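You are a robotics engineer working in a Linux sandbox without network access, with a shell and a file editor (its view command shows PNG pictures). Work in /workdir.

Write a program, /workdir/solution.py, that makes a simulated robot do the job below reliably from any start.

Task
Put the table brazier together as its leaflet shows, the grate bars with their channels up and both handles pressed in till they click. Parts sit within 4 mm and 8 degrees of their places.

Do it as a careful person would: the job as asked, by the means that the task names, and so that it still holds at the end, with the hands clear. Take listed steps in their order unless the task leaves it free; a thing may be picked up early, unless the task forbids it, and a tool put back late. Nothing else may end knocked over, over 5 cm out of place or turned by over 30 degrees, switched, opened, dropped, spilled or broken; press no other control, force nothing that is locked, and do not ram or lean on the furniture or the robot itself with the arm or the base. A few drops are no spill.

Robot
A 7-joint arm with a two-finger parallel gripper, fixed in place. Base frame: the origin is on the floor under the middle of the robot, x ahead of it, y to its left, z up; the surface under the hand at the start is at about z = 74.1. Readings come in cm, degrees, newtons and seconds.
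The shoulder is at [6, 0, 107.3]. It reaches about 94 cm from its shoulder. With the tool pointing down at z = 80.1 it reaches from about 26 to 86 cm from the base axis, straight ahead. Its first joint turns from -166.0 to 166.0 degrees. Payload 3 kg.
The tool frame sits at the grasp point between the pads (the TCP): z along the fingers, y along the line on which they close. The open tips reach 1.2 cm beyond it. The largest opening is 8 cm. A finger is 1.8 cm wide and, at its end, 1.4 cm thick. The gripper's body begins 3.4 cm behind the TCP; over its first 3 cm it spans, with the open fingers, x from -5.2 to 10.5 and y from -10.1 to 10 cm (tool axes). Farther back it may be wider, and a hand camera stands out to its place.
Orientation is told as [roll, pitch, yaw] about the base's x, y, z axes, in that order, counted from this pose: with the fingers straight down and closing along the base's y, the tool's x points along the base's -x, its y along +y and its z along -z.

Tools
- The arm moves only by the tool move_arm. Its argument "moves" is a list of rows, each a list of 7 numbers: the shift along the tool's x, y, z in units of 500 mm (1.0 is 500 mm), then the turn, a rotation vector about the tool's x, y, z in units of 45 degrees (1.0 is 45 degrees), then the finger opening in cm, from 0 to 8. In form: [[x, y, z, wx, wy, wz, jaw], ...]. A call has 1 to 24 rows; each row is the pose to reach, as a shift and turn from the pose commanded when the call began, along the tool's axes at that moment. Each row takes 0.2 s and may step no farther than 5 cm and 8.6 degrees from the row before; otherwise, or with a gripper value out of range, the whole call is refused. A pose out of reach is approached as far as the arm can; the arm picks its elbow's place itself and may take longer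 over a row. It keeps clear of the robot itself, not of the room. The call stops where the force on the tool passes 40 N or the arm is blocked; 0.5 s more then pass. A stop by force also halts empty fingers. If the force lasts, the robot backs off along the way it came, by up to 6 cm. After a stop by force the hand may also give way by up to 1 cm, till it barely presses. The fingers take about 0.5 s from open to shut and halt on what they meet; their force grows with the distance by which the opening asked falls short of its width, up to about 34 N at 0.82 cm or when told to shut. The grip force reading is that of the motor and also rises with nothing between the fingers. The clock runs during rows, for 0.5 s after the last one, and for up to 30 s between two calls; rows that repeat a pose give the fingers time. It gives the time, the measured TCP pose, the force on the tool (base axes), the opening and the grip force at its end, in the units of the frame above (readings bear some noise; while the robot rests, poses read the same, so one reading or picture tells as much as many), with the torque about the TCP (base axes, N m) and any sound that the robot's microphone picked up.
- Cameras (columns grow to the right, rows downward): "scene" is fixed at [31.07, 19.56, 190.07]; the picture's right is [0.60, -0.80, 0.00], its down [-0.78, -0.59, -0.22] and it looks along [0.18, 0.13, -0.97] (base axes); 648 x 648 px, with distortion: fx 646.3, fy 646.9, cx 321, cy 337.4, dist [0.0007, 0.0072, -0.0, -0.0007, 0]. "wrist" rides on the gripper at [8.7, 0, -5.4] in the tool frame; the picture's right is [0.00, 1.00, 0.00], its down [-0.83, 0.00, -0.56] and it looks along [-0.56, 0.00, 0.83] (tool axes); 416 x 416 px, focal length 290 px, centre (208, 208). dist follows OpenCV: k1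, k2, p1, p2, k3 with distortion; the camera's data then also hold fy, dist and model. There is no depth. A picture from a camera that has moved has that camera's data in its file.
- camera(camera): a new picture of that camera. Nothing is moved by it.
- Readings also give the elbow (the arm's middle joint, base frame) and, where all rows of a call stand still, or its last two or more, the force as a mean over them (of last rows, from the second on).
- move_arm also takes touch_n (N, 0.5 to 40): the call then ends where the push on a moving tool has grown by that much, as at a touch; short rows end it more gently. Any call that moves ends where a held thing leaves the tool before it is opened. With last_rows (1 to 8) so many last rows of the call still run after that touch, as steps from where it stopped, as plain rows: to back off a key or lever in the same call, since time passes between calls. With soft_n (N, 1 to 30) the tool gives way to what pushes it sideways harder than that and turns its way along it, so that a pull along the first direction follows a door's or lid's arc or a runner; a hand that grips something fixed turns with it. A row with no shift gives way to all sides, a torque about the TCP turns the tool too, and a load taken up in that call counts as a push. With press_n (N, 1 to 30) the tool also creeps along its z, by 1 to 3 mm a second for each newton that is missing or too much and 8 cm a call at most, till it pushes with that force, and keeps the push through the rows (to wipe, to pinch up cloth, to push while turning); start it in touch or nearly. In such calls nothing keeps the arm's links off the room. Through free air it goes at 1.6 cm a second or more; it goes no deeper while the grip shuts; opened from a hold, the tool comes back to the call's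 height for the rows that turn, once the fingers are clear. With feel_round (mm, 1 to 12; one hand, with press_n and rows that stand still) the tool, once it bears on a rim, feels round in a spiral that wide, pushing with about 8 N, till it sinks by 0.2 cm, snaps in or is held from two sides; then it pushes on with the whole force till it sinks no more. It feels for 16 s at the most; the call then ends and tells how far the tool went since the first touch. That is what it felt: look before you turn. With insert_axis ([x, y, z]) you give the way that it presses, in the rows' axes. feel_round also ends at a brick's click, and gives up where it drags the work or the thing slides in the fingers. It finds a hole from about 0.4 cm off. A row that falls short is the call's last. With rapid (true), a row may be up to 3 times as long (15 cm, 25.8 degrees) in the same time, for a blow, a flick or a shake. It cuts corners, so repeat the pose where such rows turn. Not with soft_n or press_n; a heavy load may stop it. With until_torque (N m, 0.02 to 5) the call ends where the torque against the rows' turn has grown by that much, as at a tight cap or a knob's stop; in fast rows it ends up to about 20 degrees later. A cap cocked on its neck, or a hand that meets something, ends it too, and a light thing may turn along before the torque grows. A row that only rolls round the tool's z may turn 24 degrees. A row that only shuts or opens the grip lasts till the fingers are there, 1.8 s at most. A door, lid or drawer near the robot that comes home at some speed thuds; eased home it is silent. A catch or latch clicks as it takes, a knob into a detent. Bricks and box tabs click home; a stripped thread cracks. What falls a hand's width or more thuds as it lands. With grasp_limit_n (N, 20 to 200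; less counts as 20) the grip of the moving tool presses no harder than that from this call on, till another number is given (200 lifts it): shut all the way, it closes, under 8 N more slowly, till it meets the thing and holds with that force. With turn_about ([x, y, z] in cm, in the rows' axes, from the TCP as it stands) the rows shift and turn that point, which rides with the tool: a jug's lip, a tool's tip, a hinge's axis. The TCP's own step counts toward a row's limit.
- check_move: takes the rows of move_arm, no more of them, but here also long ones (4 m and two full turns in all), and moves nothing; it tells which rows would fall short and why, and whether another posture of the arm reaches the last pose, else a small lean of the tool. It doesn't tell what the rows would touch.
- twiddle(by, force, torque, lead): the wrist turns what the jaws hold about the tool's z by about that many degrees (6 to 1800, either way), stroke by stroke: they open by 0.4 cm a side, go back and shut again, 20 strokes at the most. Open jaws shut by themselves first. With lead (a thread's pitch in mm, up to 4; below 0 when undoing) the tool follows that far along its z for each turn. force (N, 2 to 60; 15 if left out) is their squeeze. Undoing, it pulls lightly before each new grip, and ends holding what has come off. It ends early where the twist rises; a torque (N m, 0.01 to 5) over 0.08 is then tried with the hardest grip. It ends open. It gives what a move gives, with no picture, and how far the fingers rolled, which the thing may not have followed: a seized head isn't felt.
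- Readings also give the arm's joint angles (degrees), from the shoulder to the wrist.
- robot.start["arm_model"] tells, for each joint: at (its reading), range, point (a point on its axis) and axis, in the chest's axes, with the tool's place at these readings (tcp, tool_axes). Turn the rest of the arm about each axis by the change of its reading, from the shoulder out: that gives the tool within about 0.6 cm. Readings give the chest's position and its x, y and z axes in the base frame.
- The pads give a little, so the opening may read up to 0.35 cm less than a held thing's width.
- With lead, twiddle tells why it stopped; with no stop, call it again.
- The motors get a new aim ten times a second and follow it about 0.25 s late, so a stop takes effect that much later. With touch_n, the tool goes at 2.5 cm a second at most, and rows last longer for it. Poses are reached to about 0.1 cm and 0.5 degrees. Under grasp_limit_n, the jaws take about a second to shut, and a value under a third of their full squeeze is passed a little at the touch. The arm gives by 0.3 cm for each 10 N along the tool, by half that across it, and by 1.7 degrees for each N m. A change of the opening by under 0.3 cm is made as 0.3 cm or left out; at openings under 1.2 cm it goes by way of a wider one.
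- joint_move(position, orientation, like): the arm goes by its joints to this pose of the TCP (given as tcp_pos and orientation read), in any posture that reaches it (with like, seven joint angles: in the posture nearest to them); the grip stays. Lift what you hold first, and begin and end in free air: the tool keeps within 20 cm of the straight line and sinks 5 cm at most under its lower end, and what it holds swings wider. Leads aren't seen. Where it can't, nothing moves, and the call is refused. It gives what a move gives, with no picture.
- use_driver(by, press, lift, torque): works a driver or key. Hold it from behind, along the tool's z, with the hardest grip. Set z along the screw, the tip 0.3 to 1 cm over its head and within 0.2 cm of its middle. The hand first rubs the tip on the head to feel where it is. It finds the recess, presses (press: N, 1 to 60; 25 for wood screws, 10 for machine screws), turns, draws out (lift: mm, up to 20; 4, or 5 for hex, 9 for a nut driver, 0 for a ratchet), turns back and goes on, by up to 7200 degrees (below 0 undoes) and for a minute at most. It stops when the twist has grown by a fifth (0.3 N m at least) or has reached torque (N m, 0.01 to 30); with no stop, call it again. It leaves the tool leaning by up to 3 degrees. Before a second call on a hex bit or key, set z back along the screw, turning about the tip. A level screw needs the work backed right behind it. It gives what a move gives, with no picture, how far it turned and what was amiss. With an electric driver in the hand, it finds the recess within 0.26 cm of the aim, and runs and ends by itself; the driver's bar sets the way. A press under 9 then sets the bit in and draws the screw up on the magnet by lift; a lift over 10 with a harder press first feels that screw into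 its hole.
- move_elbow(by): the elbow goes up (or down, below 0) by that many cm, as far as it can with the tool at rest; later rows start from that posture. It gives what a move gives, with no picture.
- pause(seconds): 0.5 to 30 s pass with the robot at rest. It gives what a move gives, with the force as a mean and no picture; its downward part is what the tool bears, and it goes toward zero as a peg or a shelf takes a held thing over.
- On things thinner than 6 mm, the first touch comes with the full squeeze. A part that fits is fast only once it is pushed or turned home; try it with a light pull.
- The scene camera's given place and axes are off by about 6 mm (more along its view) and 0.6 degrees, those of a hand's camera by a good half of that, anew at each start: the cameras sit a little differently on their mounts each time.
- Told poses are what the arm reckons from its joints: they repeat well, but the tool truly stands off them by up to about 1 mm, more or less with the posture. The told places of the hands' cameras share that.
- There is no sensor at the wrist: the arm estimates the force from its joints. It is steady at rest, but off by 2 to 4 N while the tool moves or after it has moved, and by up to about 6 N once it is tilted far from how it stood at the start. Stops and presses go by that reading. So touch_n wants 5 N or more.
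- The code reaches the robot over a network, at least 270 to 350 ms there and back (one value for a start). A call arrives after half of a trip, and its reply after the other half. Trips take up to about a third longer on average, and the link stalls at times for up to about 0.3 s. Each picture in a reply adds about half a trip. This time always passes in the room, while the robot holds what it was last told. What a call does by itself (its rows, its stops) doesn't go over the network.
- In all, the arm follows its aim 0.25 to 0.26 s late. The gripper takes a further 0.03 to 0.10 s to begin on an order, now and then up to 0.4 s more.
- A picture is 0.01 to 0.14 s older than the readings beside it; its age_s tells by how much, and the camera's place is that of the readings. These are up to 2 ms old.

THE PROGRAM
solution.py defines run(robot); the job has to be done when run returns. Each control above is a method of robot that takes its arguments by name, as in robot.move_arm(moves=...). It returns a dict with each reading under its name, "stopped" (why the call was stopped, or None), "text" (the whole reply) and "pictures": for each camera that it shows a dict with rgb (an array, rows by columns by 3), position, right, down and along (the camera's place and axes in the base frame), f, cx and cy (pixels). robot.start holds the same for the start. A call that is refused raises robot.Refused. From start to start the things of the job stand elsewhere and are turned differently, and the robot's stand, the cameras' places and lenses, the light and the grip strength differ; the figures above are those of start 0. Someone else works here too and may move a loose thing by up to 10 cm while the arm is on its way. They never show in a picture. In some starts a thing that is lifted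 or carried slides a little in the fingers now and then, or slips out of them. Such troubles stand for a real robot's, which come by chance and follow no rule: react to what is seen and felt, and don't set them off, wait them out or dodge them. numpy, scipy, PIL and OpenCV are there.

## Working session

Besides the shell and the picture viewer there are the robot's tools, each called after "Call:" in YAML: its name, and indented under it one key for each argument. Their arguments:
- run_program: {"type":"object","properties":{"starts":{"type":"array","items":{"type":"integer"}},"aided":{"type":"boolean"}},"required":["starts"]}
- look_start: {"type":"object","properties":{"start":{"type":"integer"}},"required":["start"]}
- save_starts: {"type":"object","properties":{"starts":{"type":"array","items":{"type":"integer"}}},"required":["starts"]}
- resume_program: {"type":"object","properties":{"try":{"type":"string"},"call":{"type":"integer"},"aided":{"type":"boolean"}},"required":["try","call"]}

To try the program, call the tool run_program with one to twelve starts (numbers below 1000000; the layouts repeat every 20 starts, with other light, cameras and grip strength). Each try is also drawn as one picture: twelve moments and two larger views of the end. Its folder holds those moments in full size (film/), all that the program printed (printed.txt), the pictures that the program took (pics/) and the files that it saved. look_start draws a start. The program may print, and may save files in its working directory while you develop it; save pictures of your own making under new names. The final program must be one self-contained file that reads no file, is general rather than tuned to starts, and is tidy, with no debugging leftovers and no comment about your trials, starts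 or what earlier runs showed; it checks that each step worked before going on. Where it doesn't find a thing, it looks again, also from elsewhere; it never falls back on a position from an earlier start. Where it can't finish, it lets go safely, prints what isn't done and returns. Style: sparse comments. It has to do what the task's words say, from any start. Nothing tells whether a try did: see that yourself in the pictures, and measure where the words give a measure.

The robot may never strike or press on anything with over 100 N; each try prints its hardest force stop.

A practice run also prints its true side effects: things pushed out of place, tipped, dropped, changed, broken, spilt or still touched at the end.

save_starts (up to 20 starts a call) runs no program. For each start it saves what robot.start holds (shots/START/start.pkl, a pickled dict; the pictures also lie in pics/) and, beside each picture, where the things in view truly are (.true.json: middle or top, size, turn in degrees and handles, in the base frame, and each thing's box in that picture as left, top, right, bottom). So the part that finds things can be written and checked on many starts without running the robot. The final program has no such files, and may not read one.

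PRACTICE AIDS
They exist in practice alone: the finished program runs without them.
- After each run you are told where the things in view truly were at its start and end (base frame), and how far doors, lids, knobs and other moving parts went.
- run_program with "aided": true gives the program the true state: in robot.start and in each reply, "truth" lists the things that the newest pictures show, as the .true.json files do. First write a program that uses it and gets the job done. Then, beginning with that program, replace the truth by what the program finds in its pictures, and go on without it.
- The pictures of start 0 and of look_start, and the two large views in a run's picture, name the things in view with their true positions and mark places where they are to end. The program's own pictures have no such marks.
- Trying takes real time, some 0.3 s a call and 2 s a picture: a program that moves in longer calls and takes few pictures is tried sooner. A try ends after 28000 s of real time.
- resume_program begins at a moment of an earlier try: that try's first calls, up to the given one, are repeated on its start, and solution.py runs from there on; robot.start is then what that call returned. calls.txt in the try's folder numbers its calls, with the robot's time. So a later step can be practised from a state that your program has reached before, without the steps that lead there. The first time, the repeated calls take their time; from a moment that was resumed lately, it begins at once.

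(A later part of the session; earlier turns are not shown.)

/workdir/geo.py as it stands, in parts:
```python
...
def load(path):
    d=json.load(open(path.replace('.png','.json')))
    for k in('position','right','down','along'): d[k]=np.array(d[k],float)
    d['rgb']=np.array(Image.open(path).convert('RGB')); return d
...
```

```bash
cd /workdir && ls && wc -l src/* && cat src/a_geom.py src/b_parts.py
```

```text
dev
geo.py
lst.py
mont.py
pics
runs
shots
solution.py
src
start0
t1.py
t2.py
t3.py
t4.py
t5.py
t6.py
v
  166 src/a_geom.py
  106 src/b_parts.py
  285 src/c_view.py
   37 src/d_find.py
  594 total
"""Assembles the table brazier: bricks, grease pot, gutter, combs, grate bars, handles.

Every part is found by fitting the edges of a solid model to the pictures.
Lengths are in cm, angles in degrees, poses are 4x4 matrices in the base frame.
"""
import itertools

import cv2
import numpy as np
from scipy.spatial import ConvexHull
from scipy.spatial.transform import Rotation

UP = np.array([0.0, 0.0, 1.0])


# ---------------------------------------------------------------- poses

def shift(x=0.0, y=0.0, z=0.0):
    T = np.eye(4)
    T[:3, 3] = x, y, z
    return T


def turn(x=0.0, y=0.0, z=0.0):
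    T = np.eye(4)
    T[:3, :3] = Rotation.from_rotvec([x, y, z], degrees=True).as_matrix()
    return T


def twist(d):
    return shift(*d[:3]) @ turn(*d[3:])


def untwist(T):
    return np.r_[T[:3, 3], Rotation.from_matrix(T[:3, :3]).as_rotvec(degrees=True)]


def inv(T):
    return np.linalg.inv(T)


def carry(T, points):
    return np.asarray(points, float) @ T[:3, :3].T + T[:3, 3]


def unit(v):
    return v / np.maximum(np.linalg.norm(v, axis=-1, keepdims=True), 1e-12)


def wrap(angle, period=360.0):
    return (angle + period / 2) % period - period / 2


def yaw_of(T):
    return np.degrees(np.arctan2(T[1, 0], T[0, 0]))


def tilt_of(T):
    return np.degrees(np.arccos(np.clip(T[2, 2], -1, 1)))


def level(position, yaw):
    return shift(*position) @ turn(z=yaw)


# ---------------------------------------------------------------- solid models

def span(a):
    return (-a, a) if np.isscalar(a) else a


def box(x, y, z):
    return np.array(list(itertools.product(span(x), span(y), span(z))), float)


def prism(outline, axis, extent):
    return np.array([np.insert(np.array(p, float), axis, e) for e in span(extent) for p in outline])


def rod(radius, axis, extent, at=(0, 0), sides=24):
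    a = np.arange(sides) * 2 * np.pi / sides
    return prism(np.c_[np.cos(a), np.sin(a)] * radius + at, axis, extent)


def hoop(radius, z, at=(0, 0), sides=24):
    a = np.arange(sides + 1) * 2 * np.pi / sides
    radius = radius / np.cos(np.pi / sides)
    return np.c_[at[0] + radius * np.cos(a), at[1] + radius * np.sin(a), np.full(sides + 1, z)]


def both_ends(solids):
    return [s * [side, 1, 1] for s in solids for side in (1, -1)]


class Shape:
    """A union of convex solids, with points along its edges. Lines lie on faces that look up."""

    def __init__(self, solids, lines=(), blind=(), step=0.4):
        self.solids = list(solids) + list(blind)
        hulls = [ConvexHull(s) for s in self.solids]
        self.planes = [np.unique(h.equations.round(6), axis=0) for h in hulls]
        self.bounds = np.array([[s.min(0), s.max(0)] for s in self.solids])
        self.corners = np.vstack(list(solids) + list(lines))
        edges, first = [], 0
        for solid, hull in zip(solids, hulls):
            normal = hull.equations[:, :3]
            for f, others in enumerate(hull.neighbors):
                for k, g in enumerate(others):
                    if f < g and normal[f] @ normal[g] < 0.9999:
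                        i, j = np.delete(hull.simplices[f], k) + first
                        edges.append((i, j, normal[f], normal[g], False))
            first += len(solid)
        for line in lines:
            edges += [(first + i, first + i + 1, UP, UP, True) for i in range(len(line) - 1)]
            first += len(line)
        rows = []
        for i, j, a, b, drawn in edges:
            n = max(1, round(np.linalg.norm(self.corners[j] - self.corners[i]) / step))
            rows += [(i, j, (k + 0.5) / n, drawn, *a, *b) for k in range(n)]
        self._keep(np.array(rows))
        self._keep(self.rows[self._creased() | (self.rows[:, 3] > 0)])

    def _keep(self, rows):
        self.rows = rows
        a, b = self.corners[rows[:, 0].astype(int)], self.corners[rows[:, 1].astype(int)]
        self.points = a + (b - a) * rows[:, 2:3]
        self.tangents = unit(b - a)
        self.left, self.right = rows[:, 4:7], rows[:, 7:10]
        self.round = ((self.left * self.right).sum(1) > 0.95) & (rows[:, 3] == 0)

    def _creased(self):
        a = (np.arange(36)[:, None, None] + 0.37) * np.pi / 18
        ring = np.cos(a) * self.left + np.sin(a) * np.cross(self.tangents, self.left)
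        filled = (self.gap((self.points + 0.01 * ring).reshape(-1, 3)) < 0).reshape(36, -1).sum(0)
        return np.where(self.round, filled < 20, (abs(filled - 18) > 1) & (filled < 34))

    def gap(self, points):
        """About how far the points are outside the shape; below zero inside."""
        return np.min([(points @ p[:, :3].T + p[:, 3]).max(1) for p in self.planes], axis=0)

    def hides(self, points, eye, grown=-0.01):
        hidden = np.zeros(len(points), bool)
        rays = eye - points
        rays[abs(rays) < 1e-9] = 1e-9
        for planes, (low, high) in zip(self.planes, self.bounds):
            a, b = (low - grown - points) / rays, (high + grown - points) / rays
            enter, leave = np.minimum(a, b).max(1), np.maximum(a, b).min(1)
            near = np.flatnonzero(~hidden & (np.maximum(enter, 0) < np.minimum(leave, 1)))
            if len(near):
                rate = rays[near] @ planes[:, :3].T + 1e-12
                t = (grown - planes[:, 3] - points[near] @ planes[:, :3].T) / rate
                enter, leave = np.where(rate < 0, t, 0).max(1), np.where(rate > 0, t, 1).min(1)
                hidden[near] = np.maximum(enter, 0) < np.minimum(leave, 1)
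        return hidden

    def facing(self, eye):
        """The edge points seen from the eye, with the outward direction of those on the outline."""
        rays = unit(eye - self.points)
        a, b = (rays * self.left).sum(1), (rays * self.right).sum(1)
        index = np.flatnonzero((a * b < 0) | (~self.round & (np.minimum(a, b) > 0)))
        index = index[~self.hides(self.points[index], eye)]
        out = unit(np.cross(self.tangents, rays))[index]
        out *= np.sign((out * (self.left + self.right)[index]).sum(1))[:, None]
        beside = self.points[index] + 0.08 * out
        out[self.hides(beside - 30 * rays[index], beside + 30 * rays[index], 0.0)] = 0
        return index, out


# ---------------------------------------------------------------- the kit
# The pan's frame: on the bench under the middle of its board, x to the right, y to the back.
# A part's frame: the middle of its foot, x along its length.

BOARD, FLOOR, RIM, TRAY = 2.0, 5.9, 9.9, 0.9
MIDDLE, DRAIN = 2.28, -7.92
BAYS = (-9.3, -3.1, 3.1, 9.3)
SLOTS = ((-3.62, 8.1), (8.39, 8.55))
BRACKET, SOCKET, SOCKET_FLOOR = 7.77, 14.6, 6.9
NOTCH, BAR_MIDDLE, GRIP = 2.35, 1.29, 7.58


def pan_shape():
    front, back, walls = MIDDLE - 7.3, MIDDLE + 7.3, (5.55, RIM)
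    whole = [box(15.58, 10.63, (0, 1.83)), box(13.6, (front + 0.3, back - 0.3), (5.55, FLOOR)),
             box(13.6, (front, front + 0.3), walls), box(13.6, (back - 0.3, back), walls),
             rod(2.32, 2, (1.83, 2.63), (0, DRAIN))]
    half = [box((13.6, 13.9), (front, back), walls), box((10.8, 12.9), (DRAIN - 1.55, front), (7.4, BRACKET)),
            box((12.65, 12.9), (DRAIN - 1.33, DRAIN + 1.33), (BRACKET, 8.7))]
    lines = [hoop(2.06, 2.63, (0, DRAIN))]
    for s in (-1, 1):
        half += [rod(0.71, 2, (6.47, RIM), (SOCKET, MIDDLE + 4 * s)),
                 box((10.8, 12.9), (DRAIN + 1.33 * s, DRAIN + 1.55 * s), (BRACKET, 8.7))]
        for y, z in SLOTS:
            cheek = [(0.3, z), (0.7, z), (0.7, RIM), (0.5, RIM), (0.3, RIM - 0.35)]
            half.append(prism([(y + s * a, b) for a, b in cheek], 0, (12.9, 13.6)))
        for x in BAYS[2:]:
            half += [box((x + 2.37 * s, x + 2.57 * s), (MIDDLE - 5.38, MIDDLE + 5.38), (FLOOR, 6.4)),
                     box((x - 2.37, x + 2.37), (MIDDLE + 5.18 * s, MIDDLE + 5.38 * s), (FLOOR, 6.4))]
    half += [box((12.9, 13.6), (y - 0.7, y + 0.7), (z - 0.4, z)) for y, z in SLOTS]
    return Shape(whole + both_ends(half), lines, step=0.6)


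def comb_shape():
    teeth = [prism([(x - 1.27, NOTCH), (min(x + 1.27, 13.5), NOTCH), (min(x + 0.22, 13.5), 3.4),
                    (x - 0.22, 3.4)], 1, 0.25) for x in np.arange(1.5, 14, 3)]
    return Shape([box(13.5, 0.25, (0, NOTCH))] + both_ends(teeth))


def bar_shape():
    side = [prism([(0.2, 0), (0.85, 0.6), (0.73, 0.69), (0.14, 0.15)], 0, 9.5),
            prism([(0.85, 0.6), (0.85, 1.48), (0.73, 1.48), (0.73, 0.69)], 0, 9.5)]
    keel = prism([(0.2, 0), (0.14, 0.15), (-0.14, 0.15), (-0.2, 0)], 0, 9.5)
    return Shape(side + [s * [1, -1, 1] for s in side] + [keel])


def gutter_shape():
    walls = [box(12.5, (0.91 * s, 1.2 * s), (0.27, 1.77)) for s in (-1, 1)]
    return Shape([box(12.5, 1.2, (0, 0.27))] + walls + both_ends([box((12.21, 12.5), 0.91, (0.27, 1.77))]))


def bright(r, g, b):
    return np.log(r + g + 40) / 0.25


def dark(r, g, b):
    return -np.log(r + g + b + 40) / 0.5


def blue(r, g, b):
    return (b - r) / (r + b + 30) / 0.35


def grey(r, g, b):
    return -abs(b - r) / (r + b + 30) / 0.15


def orange(r, g, b):
    return (np.minimum(r, 1.4 * g) - b) / (r + b + 60) / 0.14


class Kind:
    """A kind of part: its model, the tint that sets it off, its bounding blocks and footprint."""

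    def __init__(self, name, shape, cue, half, height, blocks=None):
        self.name, self.shape, self.cue, self.half, self.height = name, shape, cue, half, height
        blocks = blocks or [box(*half, (0, height))]
        self.blocks = np.array([[(b.max(0) + b.min(0)) / 2, (b.max(0) - b.min(0)) / 2] for b in blocks])
        if half[0] == half[1]:
            a = np.arange(48) * np.pi / 24
            self.rim = np.c_[np.cos(a), np.sin(a), np.cos(a), np.sin(a)] * [*half, 1 / 48, 1 / 48]
        else:
            ends = min(0.4, 2 * half[1] / half[0])
            self.rim = np.array([row for t in np.linspace(-0.95, 0.95, 60) for s in (-1, 1) for row in (
                [t * half[0], s * half[1], 0, s * (1 - ends) / 120],
                [s * half[0], t * half[1], s * ends / 120, 0])])


PAN = Kind("pan", pan_shape(), dark, (13.9, 7.3), RIM, [
    box(15.7, 10.75, (0, BOARD)), box(13.9, (MIDDLE - 7.3, MIDDLE + 7.3), (0, FLOOR)),
    box(13.9, (MIDDLE - 7.3, MIDDLE - 7), (0, RIM)), box(13.9, (MIDDLE + 7, MIDDLE + 7.3), (0, RIM)),
    *both_ends([box((13.6, 15.3), (MIDDLE - 7.3, MIDDLE + 7.3), (0, RIM)),
                box((10.8, 12.9), (DRAIN - 1.55, MIDDLE - 7.3), (7.4, 8.7))])])
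BRICK = Kind("firebrick", Shape([box(5, 2.2, (0.05, 1.8))]), bright, (5, 2.2), 2.0)
POT = Kind("grease pot", Shape([rod(1.9, 2, (0.05, 3.14))], [hoop(1.57, 3.14)]), blue, (1.9, 1.9), 3.2)
GUTTER = Kind("gutter", gutter_shape(), blue, (12.5, 1.2), 1.8)
COMB = Kind("comb", comb_shape(), dark, (13.5, 0.25), 3.45)
BAR = Kind("grate bar", bar_shape(), grey, (9.5, 0.85), 1.5)
HANDLE = Kind("handle", Shape([rod(1.04, 0, 4.62, (0, GRIP))] + both_ends([rod(0.29, 2, (0, GRIP), (4, 0))])),
              orange, (4.62, 1.04), GRIP + 1.05)

FINGER = Shape([box(0.86, (0, 0.938), (-0.53, 0.99)), box(0.86, (0.95, 1.44), (-0.53, 0.99))],
               blind=[prism([(0.8, -0.56), (1.6, -0.56), (1.5, -2.2), (2.7, -2.2)], 0, 0.9),
                      box(1.3, (0.9, 2.7), (-4, -2))], step=0.15)
```

```bash
cd /workdir && cat src/c_view.py src/d_find.py
```

```text
# ---------------------------------------------------------------- pictures

MOUNT = np.array([[0, -0.827, -0.5622, 8.63], [1, 0, 0, 0], [0, -0.5622, 0.827, -5.3], [0, 0, 0, 1]])
DIRECTIONS = 12


class View:
    """A picture. `errors` holds, for each camera, how it truly sits against its told place."""

    def __init__(self, picture, camera, errors, opening=8.0):
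        self.camera, self.errors, self.opening = camera, errors, opening
        self.told = shift(*picture["position"])
        axes = np.array([picture[k] for k in ("right", "down", "along")], float).T
        self.told[:3, :3] = Rotation.from_matrix(axes).as_matrix()
        self.tool = self.told @ inv(MOUNT) if camera == "wrist" else None
        self.focal = np.array([picture["f"], picture.get("fy", picture["f"])])
        self.centre = np.array([picture["cx"], picture["cy"]]) - 0.5
        rgb = np.ascontiguousarray(picture["rgb"], dtype=np.uint8)
        if picture.get("dist") is not None:
            K = np.diag([*self.focal, 1.0])
            K[:2, 2] = self.centre
            rgb = cv2.undistort(rgb, K, np.array(picture["dist"], float))
        self.rgb = rgb
        self.image = cv2.GaussianBlur(rgb.astype(np.float32), (0, 0), 0.6)
        self.size = np.array(rgb.shape[1::-1])
        self._maps = {}

    @property
    def pose(self):
        return self.told @ self.errors[self.camera]

    def pixels(self, local):
        return local[..., :2] / np.maximum(local[..., 2:], 0.1) * self.focal + self.centre

    def project(self, points):
        return self.pixels(carry(inv(self.pose), points))

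    def inside(self, pixels, margin=3):
        return ((pixels > margin) & (pixels < self.size - 1 - margin)).all(-1)

    def sample(self, pixels, image=None):
        grid = np.asarray(pixels, np.float32)
        flat = grid.reshape(len(grid), -1, 2)
        out = cv2.remap(self.image if image is None else image, flat[..., 0], flat[..., 1],
                        cv2.INTER_LINEAR, borderMode=cv2.BORDER_REPLICATE)
        return out.reshape(grid.shape[:-1] + out.shape[2:])

    def fingers(self):
        if self.tool is None:
            return []
        return [(FINGER, self.tool @ turn(z=a) @ shift(y=self.opening / 2)) for a in (0, 180)]

    def clear(self, points, screens=(), fingers=True):
        """Which points are in the picture and behind none of the (shape, pose) screens."""
        local = carry(inv(self.pose), points)
        free = (local[:, 2] > 2) & self.inside(self.pixels(local))
        for shape, T in list(screens) + (self.fingers() if fingers else []):
            back = inv(T)
            grown = 0.1 if shape is FINGER else -0.02
            free[free] = ~shape.hides(carry(back, points[free]), carry(back, self.pose[:3, 3]), grown)
        return free

    def tint(self, cue):
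        if cue not in self._maps:
            self._maps[cue] = cue(*np.moveaxis(self.image, 2, 0))
        return self._maps[cue]

    def edge_maps(self, slack):
        """For each direction, how much of an edge lies within `slack` pixels."""
        if 0 not in self._maps:
            gx, gy = (cv2.Sobel(self.image, cv2.CV_32F, *d, scale=1 / 8) for d in ((1, 0), (0, 1)))
            light = cv2.GaussianBlur(self.image.mean(2), (0, 0), 2) + 40
            xx, xy, yy = ((a * b).sum(2) / light ** 2 for a, b in ((gx, gx), (gx, gy), (gy, gy)))
            self._maps[0] = []
            for a in np.arange(DIRECTIONS) * np.pi / DIRECTIONS:
                c, s = float(np.cos(a)), float(np.sin(a))
                power = c * c * xx + 2 * c * s * xy + s * s * yy
                self._maps[0].append(power / (power + 0.05 ** 2) * (power / (xx + yy + 1e-9)) ** 6)
        if slack not in self._maps:
            maps = []
            for m in self._maps[0]:
                m = cv2.dilate(m, np.ones((2 * int(slack / 2) + 1,) * 2, np.uint8))
                m = cv2.GaussianBlur(m, (0, 0), slack / 2)
                maps.append(m - 0.5 * cv2.blur(m, (21, 21)))
            self._maps[slack] = np.array(maps)
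        return self._maps[slack]


class Edges:
    """The edges of a shape that one picture shows."""

    def __init__(self, view, shape, T, screens=(), cue=None):
        index, out = shape.facing(carry(inv(T), view.pose[:3, 3]))
        free = view.clear(carry(T, shape.points[index]), screens, shape is not FINGER)
        self.view, self.cue, self.out = view, cue, out[free]
        self.points, self.tangents = shape.points[index[free]], shape.tangents[index[free]]
        self.crosswise = abs(self.tangents[:, 0]) < 0.9

    def __len__(self):
        return len(self.points)

    def trace(self, T):
        """Camera coordinates, pixels, picture normals, and whether these point off the shape."""
        M = inv(self.view.pose) @ T
        local = carry(M, self.points)
        pixels = self.view.pixels(local)
        along, out = (self.view.pixels(local + 0.01 * d @ M[:3, :3].T) - pixels
                      for d in (self.tangents, self.out))
        normals = unit(np.c_[-along[:, 1], along[:, 0]])
        return local, pixels, normals, np.sign((out * normals).sum(1))

    def match(self, T, spread):
        """For each point the likeliest colour step across it: its offset in pixels and its weight."""
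        local, pixels, normals, outward = self.trace(T)
        s = np.arange(-np.ceil(2.5 * spread) - 1, np.ceil(2.5 * spread) + 1.01, 0.5)
        line = pixels[:, None] + s[:, None] * normals[:, None]
        side = np.c_[normals[:, 1], -normals[:, 0]][:, None]
        profile = sum(self.view.sample(line + k * side) for k in (-1.5, 0, 1.5)) / 3
        slope = np.linalg.norm(profile[:, 2:] - profile[:, :-2], axis=2)
        a, b, c = slope[:, :-2], slope[:, 1:-1], slope[:, 2:]
        peak = (b > a) & (b >= c)
        offsets = s[2:-2] + np.where(peak, 0.25 * (c - a) / np.maximum(2 * b - a - c, 1e-6), 0)
        power = (b / (profile[:, 2:-2].mean(2) + 40)) ** 2
        likely = peak * power / (power + 0.05 ** 2) * np.exp(-0.5 * (offsets / spread) ** 2)
        if self.cue:
            tint = self.cue(*np.moveaxis(profile, 2, 0))
            fall = (tint[:, :-4] - tint[:, 4:]) * outward[:, None]
            likely *= np.where(outward[:, None] == 0, 0.7, 0.55 + 0.45 * np.tanh(5 * fall))
        best = np.arange(len(self)), likely.argmax(1)
        return local, normals, offsets[best], likely[best]

    def scores(self, T, poses, slack):
        """How well each of the poses near T lies on picture edges, summed for long and cross edges."""
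        _, _, normals, outward = self.trace(T)
        way = np.round(np.arctan2(normals[:, 1], normals[:, 0]) * DIRECTIONS / np.pi).astype(int)
        M = (inv(self.view.pose) @ poses).astype(np.float32)
        sums = np.zeros((2, len(poses)))
        for k, group in enumerate((~self.crosswise, self.crosswise)):
            use = np.flatnonzero(group)
            if len(use):
                use = use[np.linspace(0, len(use) - 1, min(len(use), 120)).astype(int)]
                local = self.points[use] @ M[:, :3, :3].transpose(0, 2, 1) + M[:, None, :3, 3]
                at = np.clip(self.view.pixels(local).round(), 0, self.view.size - 1).astype(int)
                u, v = at[..., 0], at[..., 1]
                score = self.view.edge_maps(slack)[way[use] % DIRECTIONS, v, u]
                if self.cue:
                    rise = rising(self.view.tint(self.cue), slack / 2)[v, u]
                    score = score - (rise * (normals * outward[:, None])[use]).sum(-1)
                sums[k] = score.mean(1) * group.sum()
        return sums


def rising(tint, blur):
    """The direction in which a tint rises, of length near 1 at a clear step."""
    smooth = cv2.GaussianBlur(tint, (0, 0), blur)
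    g = np.dstack([cv2.Sobel(smooth, cv2.CV_32F, *d, scale=0.3 * blur) for d in ((1, 0), (0, 1))])
    return g / np.sqrt((g ** 2).sum(2, keepdims=True) + 0.25)


def grid(*axes):
    """Poses for all combinations of (reach, step) along x, y, z and about x, y, z."""
    ticks = [np.arange(-round(a[0] / a[1]), round(a[0] / a[1]) + 1) * a[1] if a else [0] for a in axes]
    d = np.array(list(itertools.product(*ticks, *[[0]] * (6 - len(axes)))), float)
    poses = np.tile(np.eye(4), (len(d), 1, 1))
    poses[:, :3, 3] = d[:, :3]
    poses[:, :3, :3] = Rotation.from_rotvec(d[:, 3:], degrees=True).as_matrix()
    return poses


def visible(kind, T, views, screens):
    return [e for e in (Edges(v, kind.shape, T, screens, kind.cue) for v in views) if len(e)]


def search(kind, T, views, offsets, slack, screens=()):
    edges = visible(kind, T, views, screens)
    if not edges:
        return T
    counts = sum(np.array([(~e.crosswise).sum(), e.crosswise.sum()]) for e in edges)
    sums = sum(e.scores(T, T @ offsets, slack) for e in edges)
    return T @ offsets[np.argmax(1 / (counts + 8) @ sums)]


def pulls(edges, T, spread):
    """Weighted misses, and how they change with the shape's pose and with the camera's."""
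    local, normals, miss, weight = edges.match(T, spread)
    g = normals * edges.view.focal / local[:, 2:]
    g = np.c_[g, -(g * local[:, :2]).sum(1) / local[:, 2]]
    own = g @ (inv(edges.view.pose) @ T)[:3, :3]
    J = np.c_[own, np.radians(np.cross(edges.points, own)), -g, -np.radians(np.cross(local, g))]
    root = np.sqrt(weight) / max(spread, 1.2)
    return miss * root, J * root[:, None]


def fit(kind, T, views, sigma, screens=(), spreads=(3, 2, 1.3, 0.9), prior=None):
    """Moves a pose onto the pictures' edges; sigma is how far it is expected to be from the prior."""
    prior = T if prior is None else prior
    stiff = 1 / np.array(sigma, float) ** 2
    for spread in spreads:
        edges = visible(kind, T, views, screens)
        for _ in range(3):
            H, b = np.diag(stiff), -stiff * untwist(inv(prior) @ T)
            for e in edges:
                miss, J = pulls(e, T, spread)
                H, b = H + J[:, :6].T @ J[:, :6], b + J[:, :6].T @ miss
            T = T @ twist(np.linalg.solve(H, b))
    return T


def support(kind, T, views, screens=()):
    """From 0 to 1: how much of the long edges and of the cross edges the pictures bear out."""
    edges = visible(kind, T, views, screens)
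    if not edges:
        return 0.0
    weight = np.concatenate([e.match(T, 1.3)[3] for e in edges])
    cross = np.concatenate([e.crosswise for e in edges])
    share = np.where(cross, min(4.0, (~cross).sum() / max(cross.sum(), 1)), 1.0)
    return float((weight * share).sum() / (share.sum() + 3))


def calibrate(kind, T, views, sigma, camera_sigma, spreads=(3, 2, 1.3, 0.9, 0.7)):
    """Fits how the camera truly sits, together with a thing's pose. The fingers count as marks."""
    errors, camera = views[0].errors, views[0].camera
    stiff, prior = 1 / np.r_[sigma, camera_sigma] ** 2, T
    for spread in spreads:
        edges = visible(kind, T, views, ()) if kind else []
        marks = [(Edges(v, shape, pose), pose) for v in views for shape, pose in v.fingers()]
        for _ in range(3):
            H, b = np.diag(stiff), -stiff * np.r_[untwist(inv(prior) @ T), untwist(errors[camera])]
            for e, pose in [(e, T) for e in edges] + marks:
                miss, J = pulls(e, pose, spread)
                if pose is not T:
                    J[:, :6] = 0
                H, b = H + J.T @ J, b + J.T @ miss
            d = np.linalg.solve(H, b)
            T, errors[camera] = T @ twist(d[:6]), errors[camera] @ twist(d[6:])
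    return T


def find_fingers(views):
    offsets = grid((1.2, 0.1), (1.2, 0.1), (1.2, 0.2))
    score = 0
    for v in views:
        for shape, pose in v.fingers():
            score += Edges(v, shape, pose).scores(pose, v.pose @ offsets @ inv(v.pose) @ pose, 3).sum(0)
    views[0].errors["wrist"] = views[0].errors["wrist"] @ inv(offsets[np.argmax(score)])
    calibrate(None, np.eye(4), views, np.ones(6), [0.5] * 3 + [0.15] * 3)


class Plan:
    """A picture laid out on a level plane, in the axes of a frame."""

    CELL = 0.25

    def __init__(self, view, frame, x, y):
        self.frame = frame
        self.x, self.y = (np.arange(*span(a), self.CELL) for a in (x, y))
        X, Y = np.meshgrid(self.x, self.y)
        pixels = view.project(carry(frame, np.dstack([X, Y, 0 * X])))
        self.image, self.known = view.sample(pixels), view.inside(pixels, 1)

    def peaks(self, kind, yaws, count):
        """The places where the outline of a kind stands out most."""
        rise = rising(kind.cue(*np.moveaxis(self.image, 2, 0)), 1.3) * self.known[..., None]
        best, best_yaw = np.full(self.known.shape, -9.0), np.zeros(self.known.shape)
        n = int(np.hypot(*kind.half) / self.CELL) + 2
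        for yaw in yaws:
            R = turn(z=yaw)[:2, :2]
            cells = (kind.rim[:, :2] @ R.T / self.CELL).round().astype(int) + n
            kernel = np.zeros((2 * n + 1, 2 * n + 1, 2), np.float32)
            np.add.at(kernel, (cells[:, 1], cells[:, 0]), -kind.rim[:, 2:] @ R.T)
            score = sum(cv2.filter2D(rise[..., k].copy(), -1, kernel[..., k].copy(),
                                     borderType=cv2.BORDER_CONSTANT) for k in (0, 1))
            best_yaw[score > best] = yaw
            best = np.maximum(best, score)
        X, Y = np.meshgrid(self.x, self.y)
        found = []
        for _ in range(count):
            i = np.unravel_index(best.argmax(), best.shape)
            T = level([X[i], Y[i], 0], best_yaw[i])
            found.append((best[i], self.frame @ T))
            local = carry(inv(T), np.dstack([X, Y, 0 * X]))
            best[(abs(local[..., 0]) < kind.half[0] + 1) & (abs(local[..., 1]) < kind.half[1] + 1)] = -9
        return found


# ---------------------------------------------------------------- finding things

BENCH_GUESS = 74.0
WORK_AREA = (-68, 68), (-45, 32)


def find_pan(view, bench):
    """The pan in a picture, roughly, with how well it is borne out."""
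    eye, along = view.pose[:3, 3], view.pose[:3, 2]
    z = bench + RIM - 1.5
    plan = Plan(view, shift(*(eye + along * (z - eye[2]) / along[2])), 55, 55)
    best = 0.0, None
    for _, T in plan.peaks(PAN, np.arange(0, 180, 3), 3):
        if T[:2, 1] @ T[:2, 3] < 0:
            T = T @ turn(z=180)
        T = T @ shift(0, -MIDDLE, bench - z)
        T = search(PAN, T, [view], grid((1.5, 0.3), (1.5, 0.3), 0, 0, 0, (3, 1.5)), 3)
        T = fit(PAN, T, [view], [2, 2, 0.5, 0.01, 0.01, 3])
        best = max(best, (support(PAN, T, [view]), T), key=lambda b: b[0])
    return best


def find_parts(kind, view, frame, area, count, screens=()):
    """Candidates for a kind of part standing on the frame's plane, the clearest first."""
    lift = kind.height - min(1.0, kind.height / 2)
    plan = Plan(view, frame @ shift(z=lift), *area)
    yaws = [0] if kind is POT else np.arange(0, 180, 2.5 if kind.half[0] > 9 else 5)
    found = []
    for score, T in plan.peaks(kind, yaws, count):
        T = T @ shift(z=-lift)
        swing = 0 if kind is POT else (4, 1)
        T = search(kind, T, [view], grid((1.6, 0.2), (0.6, 0.2), 0, 0, 0, swing), 2, screens)
        T = fit(kind, T, [view], [1, 1, 0.1, 1, 1, 0.1 if kind is POT else 5], screens, (1.5, 1))
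        found.append((score, support(kind, T, [view], screens), T))
    return sorted(found, key=lambda f: -f[0] * f[1])
```

```bash
cd /workdir && cat dev/lib.py; cat dev/base0.py; cat t6.py; cat solution.py | tail -60; ls runs runs/005 | head -40
```

```text
import glob,pickle,json,sys,time
for f in sorted(glob.glob('/workdir/src/*.py')): exec(compile(open(f).read(),f,'exec'))
np.set_printoptions(precision=2,suppress=True,linewidth=200)
def truth(s):
    seen={}
    for c in('scene','wrist'):
        for t in json.load(open(f'/workdir/shots/{s}/pics/000_{c}.true.json'))['things']: seen[(t['name'],tuple(t['centre']))]=t
    return list(seen.values())
def overlay(v,items,S=832,bx=None,screens=(),g=.7,text=''):
    x0,y0,w=bx or (0,0,v.size[0]);k=S/w
    im=cv2.resize((255*(v.rgb[y0:y0+w,x0:x0+w]/255.)**g).astype(np.uint8),(S,S),interpolation=cv2.INTER_CUBIC)
    for it in items:
        e=Edges(v,it[0],it[1],[s for s in screens if s[1] is not it[1]])
        if len(e):
            for p in e.trace(it[1])[1]: cv2.circle(im,tuple(int(x) for x in ((p+.5-[x0,y0])*k-.5)*16),14,it[2] if len(it)>2 else (0,255,0),-1,cv2.LINE_AA,4)
    cv2.putText(im,text,(4,16),0,.55,(255,255,0),2)
    return im
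def sheet(ims,out='/workdir/v/a.png',n=3):
    ims=list(ims)+[0*ims[0]]*(-len(ims)%n)
    cv2.imwrite(out,np.vstack([np.hstack(ims[i:i+n]) for i in range(0,len(ims),n)])[...,::-1])
import numpy as np, cv2, pickle, time
from scipy.spatial.transform import Rotation as Rot
R0=np.diag([-1.,1.,-1.])
def Rof(o): return Rot.from_euler('xyz',o,degrees=True).as_matrix()@R0
def down(yaw,pitch=0,roll=0): return Rof([roll,pitch,yaw])
class Arm:
    def __init__(s,robot):
        s.r=robot; s.take(robot.start); s.jaw=8
    def take(s,o):
        s.o=o; s.p=np.array(o['tcp_pos'],float); s.R=Rof(o['orientation']); return o
    def rows(s,pts,step=4.5,turn=8):
        rows=[];p,R=s.p,s.R
        for q,Q,j in pts:
            q=np.array(q,float); rv=Rot.from_matrix(R.T@Q).as_rotvec()
            n=max(1,int(np.ceil(max(np.linalg.norm(q-p)/step,np.degrees(np.linalg.norm(rv))/turn))))
            for i in range(1,n+1):
                rows.append((p+(q-p)*i/n,R@Rot.from_rotvec(rv*i/n).as_matrix(),j))
            p,R=q,Q
        return rows
    def go(s,p,R=None,jaw=None,step=4.5,**k):
        if jaw is not None: s.jaw=jaw
        rows=s.rows([(p,s.R if R is None else R,s.jaw)],step)
        while rows:
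            ch,rows=rows[:24],rows[24:]
            m=[[*(s.R.T@(q-s.p)/50),*(np.degrees(Rot.from_matrix(s.R.T@Q).as_rotvec())/45),j] for q,Q,j in ch]
            o=s.take(s.r.move_arm(moves=[[float(x) for x in r] for r in m],**k))
            if o['stopped']: print('STOP',o['text']);break
        return o
    def view(s,target,yaw,dist,pitch=0):
        R=down(yaw,pitch)
        c=np.array(target)-dist*(R@np.array([-.56,0,.83]))
        s.go(c-R@np.array([8.7,0,-5.4]),R)
        return s.r.camera(camera='wrist')
exec(open('dev/lib.py').read())
for s in map(int,sys.argv[1:]):
    st=pickle.load(open(f'shots/{s}/start.pkl','rb'));err={'scene':np.eye(4),'wrist':np.eye(4)};t0=time.time()
    w=View(st['pictures']['wrist'],'wrist',err);find_fingers([w])
    v=View(st['pictures']['scene'],'scene',err);tr=truth(s)
    q,T=find_pan(v,74);p=tr[0]
    print(s,'mount',untwist(err['wrist'])[:3],'pan %.2f'%q,T[:3,3]-[*p['centre'][:2],p['foot_top_z'][0]],'%.1f'%(yaw_of(T)-p['yaw']),'%.1fs'%(time.time()-t0))
    if s in(1,3,9,10,16):
      for kind,n,z in((BRICK,4,.7),(POT,1,.7),(GUTTER,1,.9),(COMB,2,.9),(BAR,9,2.1),(HANDLE,2,.9)):
        f=find_parts(kind,v,T@shift(z=z),WORK_AREA,n+2)
        print('   ',kind.name,' '.join('%.2f/%.2f(%d,%d)'%(a,b,*(inv(T)@P)[:2,3]) for a,b,P in f[max(0,n-3):]),'%.1fs'%(time.time()-t0))
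import numpy as np, cv2, pickle, time
from scipy.spatial.transform import Rotation as Rot
R0=np.diag([-1.,1.,-1.])
def Rof(o): return Rot.from_euler('xyz',o,degrees=True).as_matrix()@R0
def down(yaw,pitch=0,roll=0): return Rof([roll,pitch,yaw])
class Arm:
    def __init__(s,robot):
        s.r=robot; s.take(robot.start); s.jaw=8
    def take(s,o):
        s.o=o; s.p=np.array(o['tcp_pos'],float); s.R=Rof(o['orientation']); return o
    def rows(s,pts,step=4.5,turn=8):
        rows=[];p,R=s.p,s.R
        for q,Q,j in pts:
            q=np.array(q,float); rv=Rot.from_matrix(R.T@Q).as_rotvec()
            n=max(1,int(np.ceil(max(np.linalg.norm(q-p)/step,np.degrees(np.linalg.norm(rv))/turn))))
            for i in range(1,n+1):
                rows.append((p+(q-p)*i/n,R@Rot.from_rotvec(rv*i/n).as_matrix(),j))
            p,R=q,Q
        return rows
    def go(s,p,R=None,jaw=None,step=4.5,**k):
        if jaw is not None: s.jaw=jaw
        rows=s.rows([(p,s.R if R is None else R,s.jaw)],step)
        while rows:
            ch,rows=rows[:24],rows[24:]
            m=[[*(s.R.T@(q-s.p)/50),*(np.degrees(Rot.from_matrix(s.R.T@Q).as_rotvec())/45),j] for q,Q,j in ch]
            o=s.take(s.r.move_arm(moves=[[float(x) for x in r] for r in m],**k))
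            if o['stopped']: print('STOP',o['text']);break
        return o
    def view(s,target,yaw,dist,pitch=0):
        R=down(yaw,pitch)
        c=np.array(target)-dist*(R@np.array([-.56,0,.83]))
        s.go(c-R@np.array([8.7,0,-5.4]),R)
        return s.r.camera(camera='wrist')
def run(robot):
    a=Arm(robot)
    def pr(n,o=None):
        o=o or a.o; print(n,o['time'],o['tcp_pos'],o['orientation'],o['force'],o['torque'],o['opening'],o['grip_force'],o['stopped'],[ (k,o[k]) for k in o if k not in robot.start and 'joints allow' not in k])
    a.go([50,20,105],down(0))
    for p,y in(([66,18,92],97),([52,-35,85],-40)):
        for i in range(4): a.go(p,down(y));pr('fix')
    for d in (.02,.02,.02,.05,.05,-.05,-.05,-.1):
        a.go(a.p+[d,0,0]);pr(f'dx{d}')
    a.go([52,-35,77],down(-40),jaw=3);pr('low')
    a.go([52,-35,74],step=.13,touch_n=6);pr('touch')
    a.go(a.p);pr('still')
    for i in range(3): a.go(a.p+[0,0,-.1]);pr('dn')
    for i in range(6): a.go(a.p+[0,0,.1]);pr('up')
    a.go(a.p+[0,0,20]);pr('up')
    a.go([55,20,100],down(90))
    for p,R in(([80,49,78],down(90)),([70,40,78],down(90)),([60,40,78],down(-89))):
        print(robot.check_move(moves=[[float(x) for x in [*(a.R.T@(np.array(p)-a.p)/50),*(np.degrees(Rot.from_matrix(a.R.T@R).as_rotvec())/45),3]]]))
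    a.go([50,20,115],down(0))
    a.take(robot.joint_move(position=[52,20,140],orientation=[0,-80,0]))
    a.go([48,20,145],a.R@Rot.from_rotvec([0,0,-np.pi/2]).as_matrix());pr('side');robot.camera(camera='scene')
    print(a.R.round(3).tolist())
runs:
002_start2
003_start2
004_start2
005_start2ls: cannot access 'runs/005': No such file or directory
```

View /workdir/start0/pics/000_scene.png

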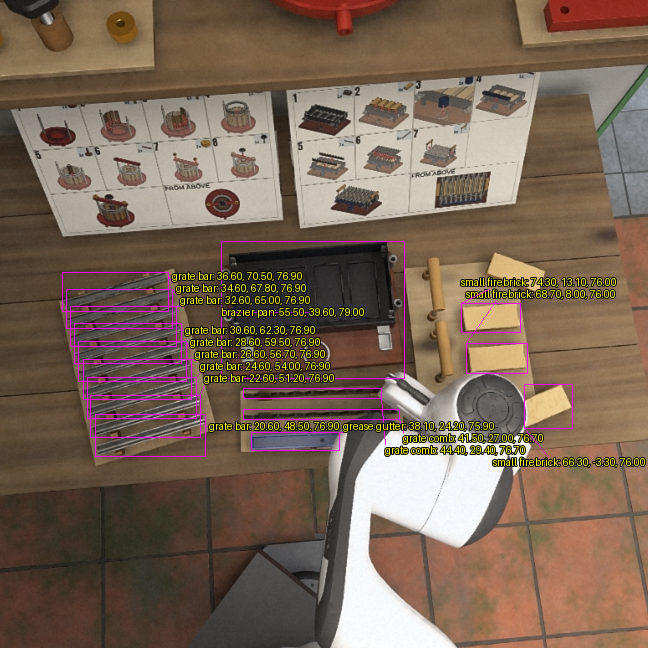

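```bash
cd /workdir && ls runs/002_start2 runs/003_start2 runs/004_start2 runs/005_start2 runs/00*/pics | head -150; python3 - <<'E'
import pickle,json
s=pickle.load(open('shots/2/start.pkl','rb'))
for k,v in s.items():
    if k!='pictures': print(k,v)
print({k:(v if k!='rgb' else v.shape) for k,v in s['pictures']['wrist'].items()})
t=json.load(open('shots/2/pics/000_scene.true.json'))
print(t.keys())
for x in t['things'][:3]+t['things'][9:]: print(x)
E
```

```text
runs/002_start2:
calls.txt
film
film.png
pics
printed.txt
solution.py

runs/002_start2/pics:
000_scene.json
000_scene.png
000_wrist.json
000_wrist.png
002_scene.json
002_scene.png
004_wrist.json
004_wrist.png
007_wrist.json
007_wrist.png
009_wrist.json
009_wrist.png
012_wrist.json
012_wrist.png
014_wrist.json
014_wrist.png
017_wrist.json
017_wrist.png
019_wrist.json
019_wrist.png
022_wrist.json
022_wrist.png
024_wrist.json
024_wrist.png
027_wrist.json
027_wrist.png
029_wrist.json
029_wrist.png
032_wrist.json
032_wrist.png
034_wrist.json
034_wrist.png
038_wrist.json
038_wrist.png

runs/003_start2:
calls.txt
film
film.png
pics
printed.txt
solution.py

runs/003_start2/pics:
000_scene.json
000_scene.png
000_wrist.json
000_wrist.png
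005_wrist.json
005_wrist.png
007_wrist.json
007_wrist.png
009_wrist.json
009_wrist.png
012_wrist.json
012_wrist.png
014_wrist.json
014_wrist.png

runs/004_start2:
calls.txt
film
film.png
pics
printed.txt
solution.py

runs/004_start2/pics:
000_scene.json
000_scene.png
000_wrist.json
000_wrist.png
006_wrist.json
006_wrist.png
011_wrist.json
011_wrist.png
016_wrist.json
016_wrist.png
021_wrist.json
021_wrist.png
025_wrist.json
025_wrist.png
030_wrist.json
030_wrist.png
036_wrist.json
036_wrist.png
041_wrist.json
041_wrist.png
046_wrist.json
046_wrist.png
051_wrist.json
051_wrist.png
056_wrist.json
056_wrist.png
061_wrist.json
061_wrist.png
066_wrist.json
066_wrist.png
071_wrist.json
071_wrist.png
076_wrist.json
076_wrist.png
081_wrist.json
081_wrist.png
086_wrist.json
086_wrist.png
091_wrist.json
091_wrist.png
096_wrist.json
096_wrist.png
101_wrist.json
101_wrist.png
106_scene.json
106_scene.png
109_scene.json
109_scene.png

runs/005_start2:
calls.txt
film
film.png
pics
printed.txt
solution.py

runs/005_start2/pics:
000_scene.json
000_scene.png
000_wrist.json
000_wrist.png
047_scene.json
047_scene.png
stopped None
text time: 0.0
tcp_pos: [28.34, 48.03, 105.88]
orientation: [0.0, 0.0, 0.0]
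force: [0.0, 0.0, 0.0]
torque: [0.0, 0.0, 0.0]
opening: 8.01
grip_force: 0.1
joint angles: [63.4, -2.3, 1.6, 123.1, 0.1, 59.2, 65.0]
elbow: [8.92, 6.31, 139.2]
chest position: [-0.01, 0.0, 107.31]
chest axes: [[1.0, 0.0002, 0.0], [-0.0002, 1.0, 0.0], [0.0, 0.0, 1.0]]
time 0.0
tcp_pos [28.34, 48.03, 105.88]
orientation [0.0, 0.0, 0.0]
force [0.0, 0.0, 0.0]
torque [0.0, 0.0, 0.0]
opening 8.01
grip_force 0.1
joint angles [63.4, -2.3, 1.6, 123.1, 0.1, 59.2, 65.0]
elbow [8.92, 6.31, 139.2]
chest position [-0.01, 0.0, 107.31]
chest axes [[1.0, 0.0002, 0.0], [-0.0002, 1.0, 0.0], [0.0, 0.0, 1.0]]
arm_model {'at': [63.39, -2.29, 1.64, 123.15, 0.07, 59.16, 64.99], 'range': [[-164.0, 164.0], [-99.0, 99.0], [-164.0, 164.0], [6.0, 174.0], [-164.0, 164.0], [-33.0, 179.0], [-209.0, 119.0]], 'point': [[6.0, 0.0, 0.0], [6.0, 0.0, 0.0], [5.43, -1.13, 31.57], [8.91, 6.34, 31.9], [24.63, 40.06, 19.29], [24.63, 40.06, 19.29], [28.35, 48.03, 8.59]], 'axis': [[0.0, 0.0, 1.0], [-0.8941, 0.4479, 0.0], [-0.0179, -0.0357, 0.9992], [-0.9065, 0.4222, -0.0011], [0.3629, 0.7779, -0.5129], [-0.9063, 0.4227, -0.0001], [0.0, -0.0003, -1.0]], 'slides': [False, False, False, False, False, False, False], 'tcp': [28.35, 48.03, -1.41], 'tool_axes': [[-1.0, 0.0, 0.0], [0.0, 1.0, -0.0003], [0.0, -0.0003, -1.0]]}
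{'position': array([ 19.71,  48.04, 111.18]), 'right': array([ 3.e-04,  1.e+00, -4.e-04]), 'down': array([ 8.265e-01, -1.000e-04,  5.628e-01]), 'along': array([ 5.628e-01, -5.000e-04, -8.265e-01]), 'f': 289.5, 'cx': 208.0, 'cy': 208.0, 'age_s': 0.093, 'rgb': (416, 416, 3)}
dict_keys(['time_s', 'things'])
{'name': 'brazier pan', 'centre': [66.3, 18.7, 79.0], 'size': [31.4, 21.5, 9.9], 'yaw': -83.0, 'tilt': 0, 'foot_top_z': [74.0, 83.9], 'box': [221, 207, 416, 364]}
{'name': 'grate bar', 'centre': [40.8, 49.0, 76.9], 'size': [1.7, 19.0, 1.5], 'yaw': 1.0, 'tilt': 0, 'foot_top_z': [76.1, 77.6], 'box': [93, 434, 207, 456]}
{'name': 'grate bar', 'centre': [44.2, 49.1, 76.9], 'size': [1.7, 19.0, 1.5], 'yaw': 1.0, 'tilt': 0, 'foot_top_z': [76.1, 77.6], 'box': [92, 414, 206, 435]}
{'name': 'grate bar', 'centre': [68.0, 49.6, 76.9], 'size': [1.7, 19.0, 1.5], 'yaw': 1.0, 'tilt': 0, 'foot_top_z': [76.1, 77.6], 'box': [88, 280, 198, 300]}
{'name': 'grate comb', 'centre': [46.9, 15.9, 76.6], 'size': [27.0, 0.5, 3.4], 'yaw': -86.0, 'tilt': 0, 'foot_top_z': [74.9, 78.4], 'box': [263, 381, 421, 409]}
{'name': 'grate comb', 'centre': [50.6, 16.2, 76.6], 'size': [27.0, 0.5, 3.4], 'yaw': -86.0, 'tilt': 0, 'foot_top_z': [74.9, 78.4], 'box': [261, 359, 417, 388]}
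{'name': 'grease gutter', 'centre': [42.5, 15.6, 75.8], 'size': [25.0, 2.4, 1.8], 'yaw': -86.0, 'tilt': 0, 'foot_top_z': [74.9, 76.7], 'box': [273, 403, 420, 439]}
{'name': 'small firebrick', 'centre': [51.0, -15.3, 75.9], 'size': [4.4, 10.0, 2.0], 'yaw': 6.0, 'tilt': 0, 'foot_top_z': [74.9, 76.9], 'box': [486, 341, 551, 377]}
{'name': 'small firebrick', 'centre': [58.5, -14.6, 75.9], 'size': [4.4, 10.0, 2.0], 'yaw': 6.0, 'tilt': 0, 'foot_top_z': [74.9, 76.9], 'box': [477, 299, 541, 335]}
{'name': 'small firebrick', 'centre': [66.1, -13.8, 75.9], 'size': [4.4, 10.0, 2.0], 'yaw': 6.0, 'tilt': 0, 'foot_top_z': [74.9, 76.9], 'box': [468, 259, 531, 294]}
```

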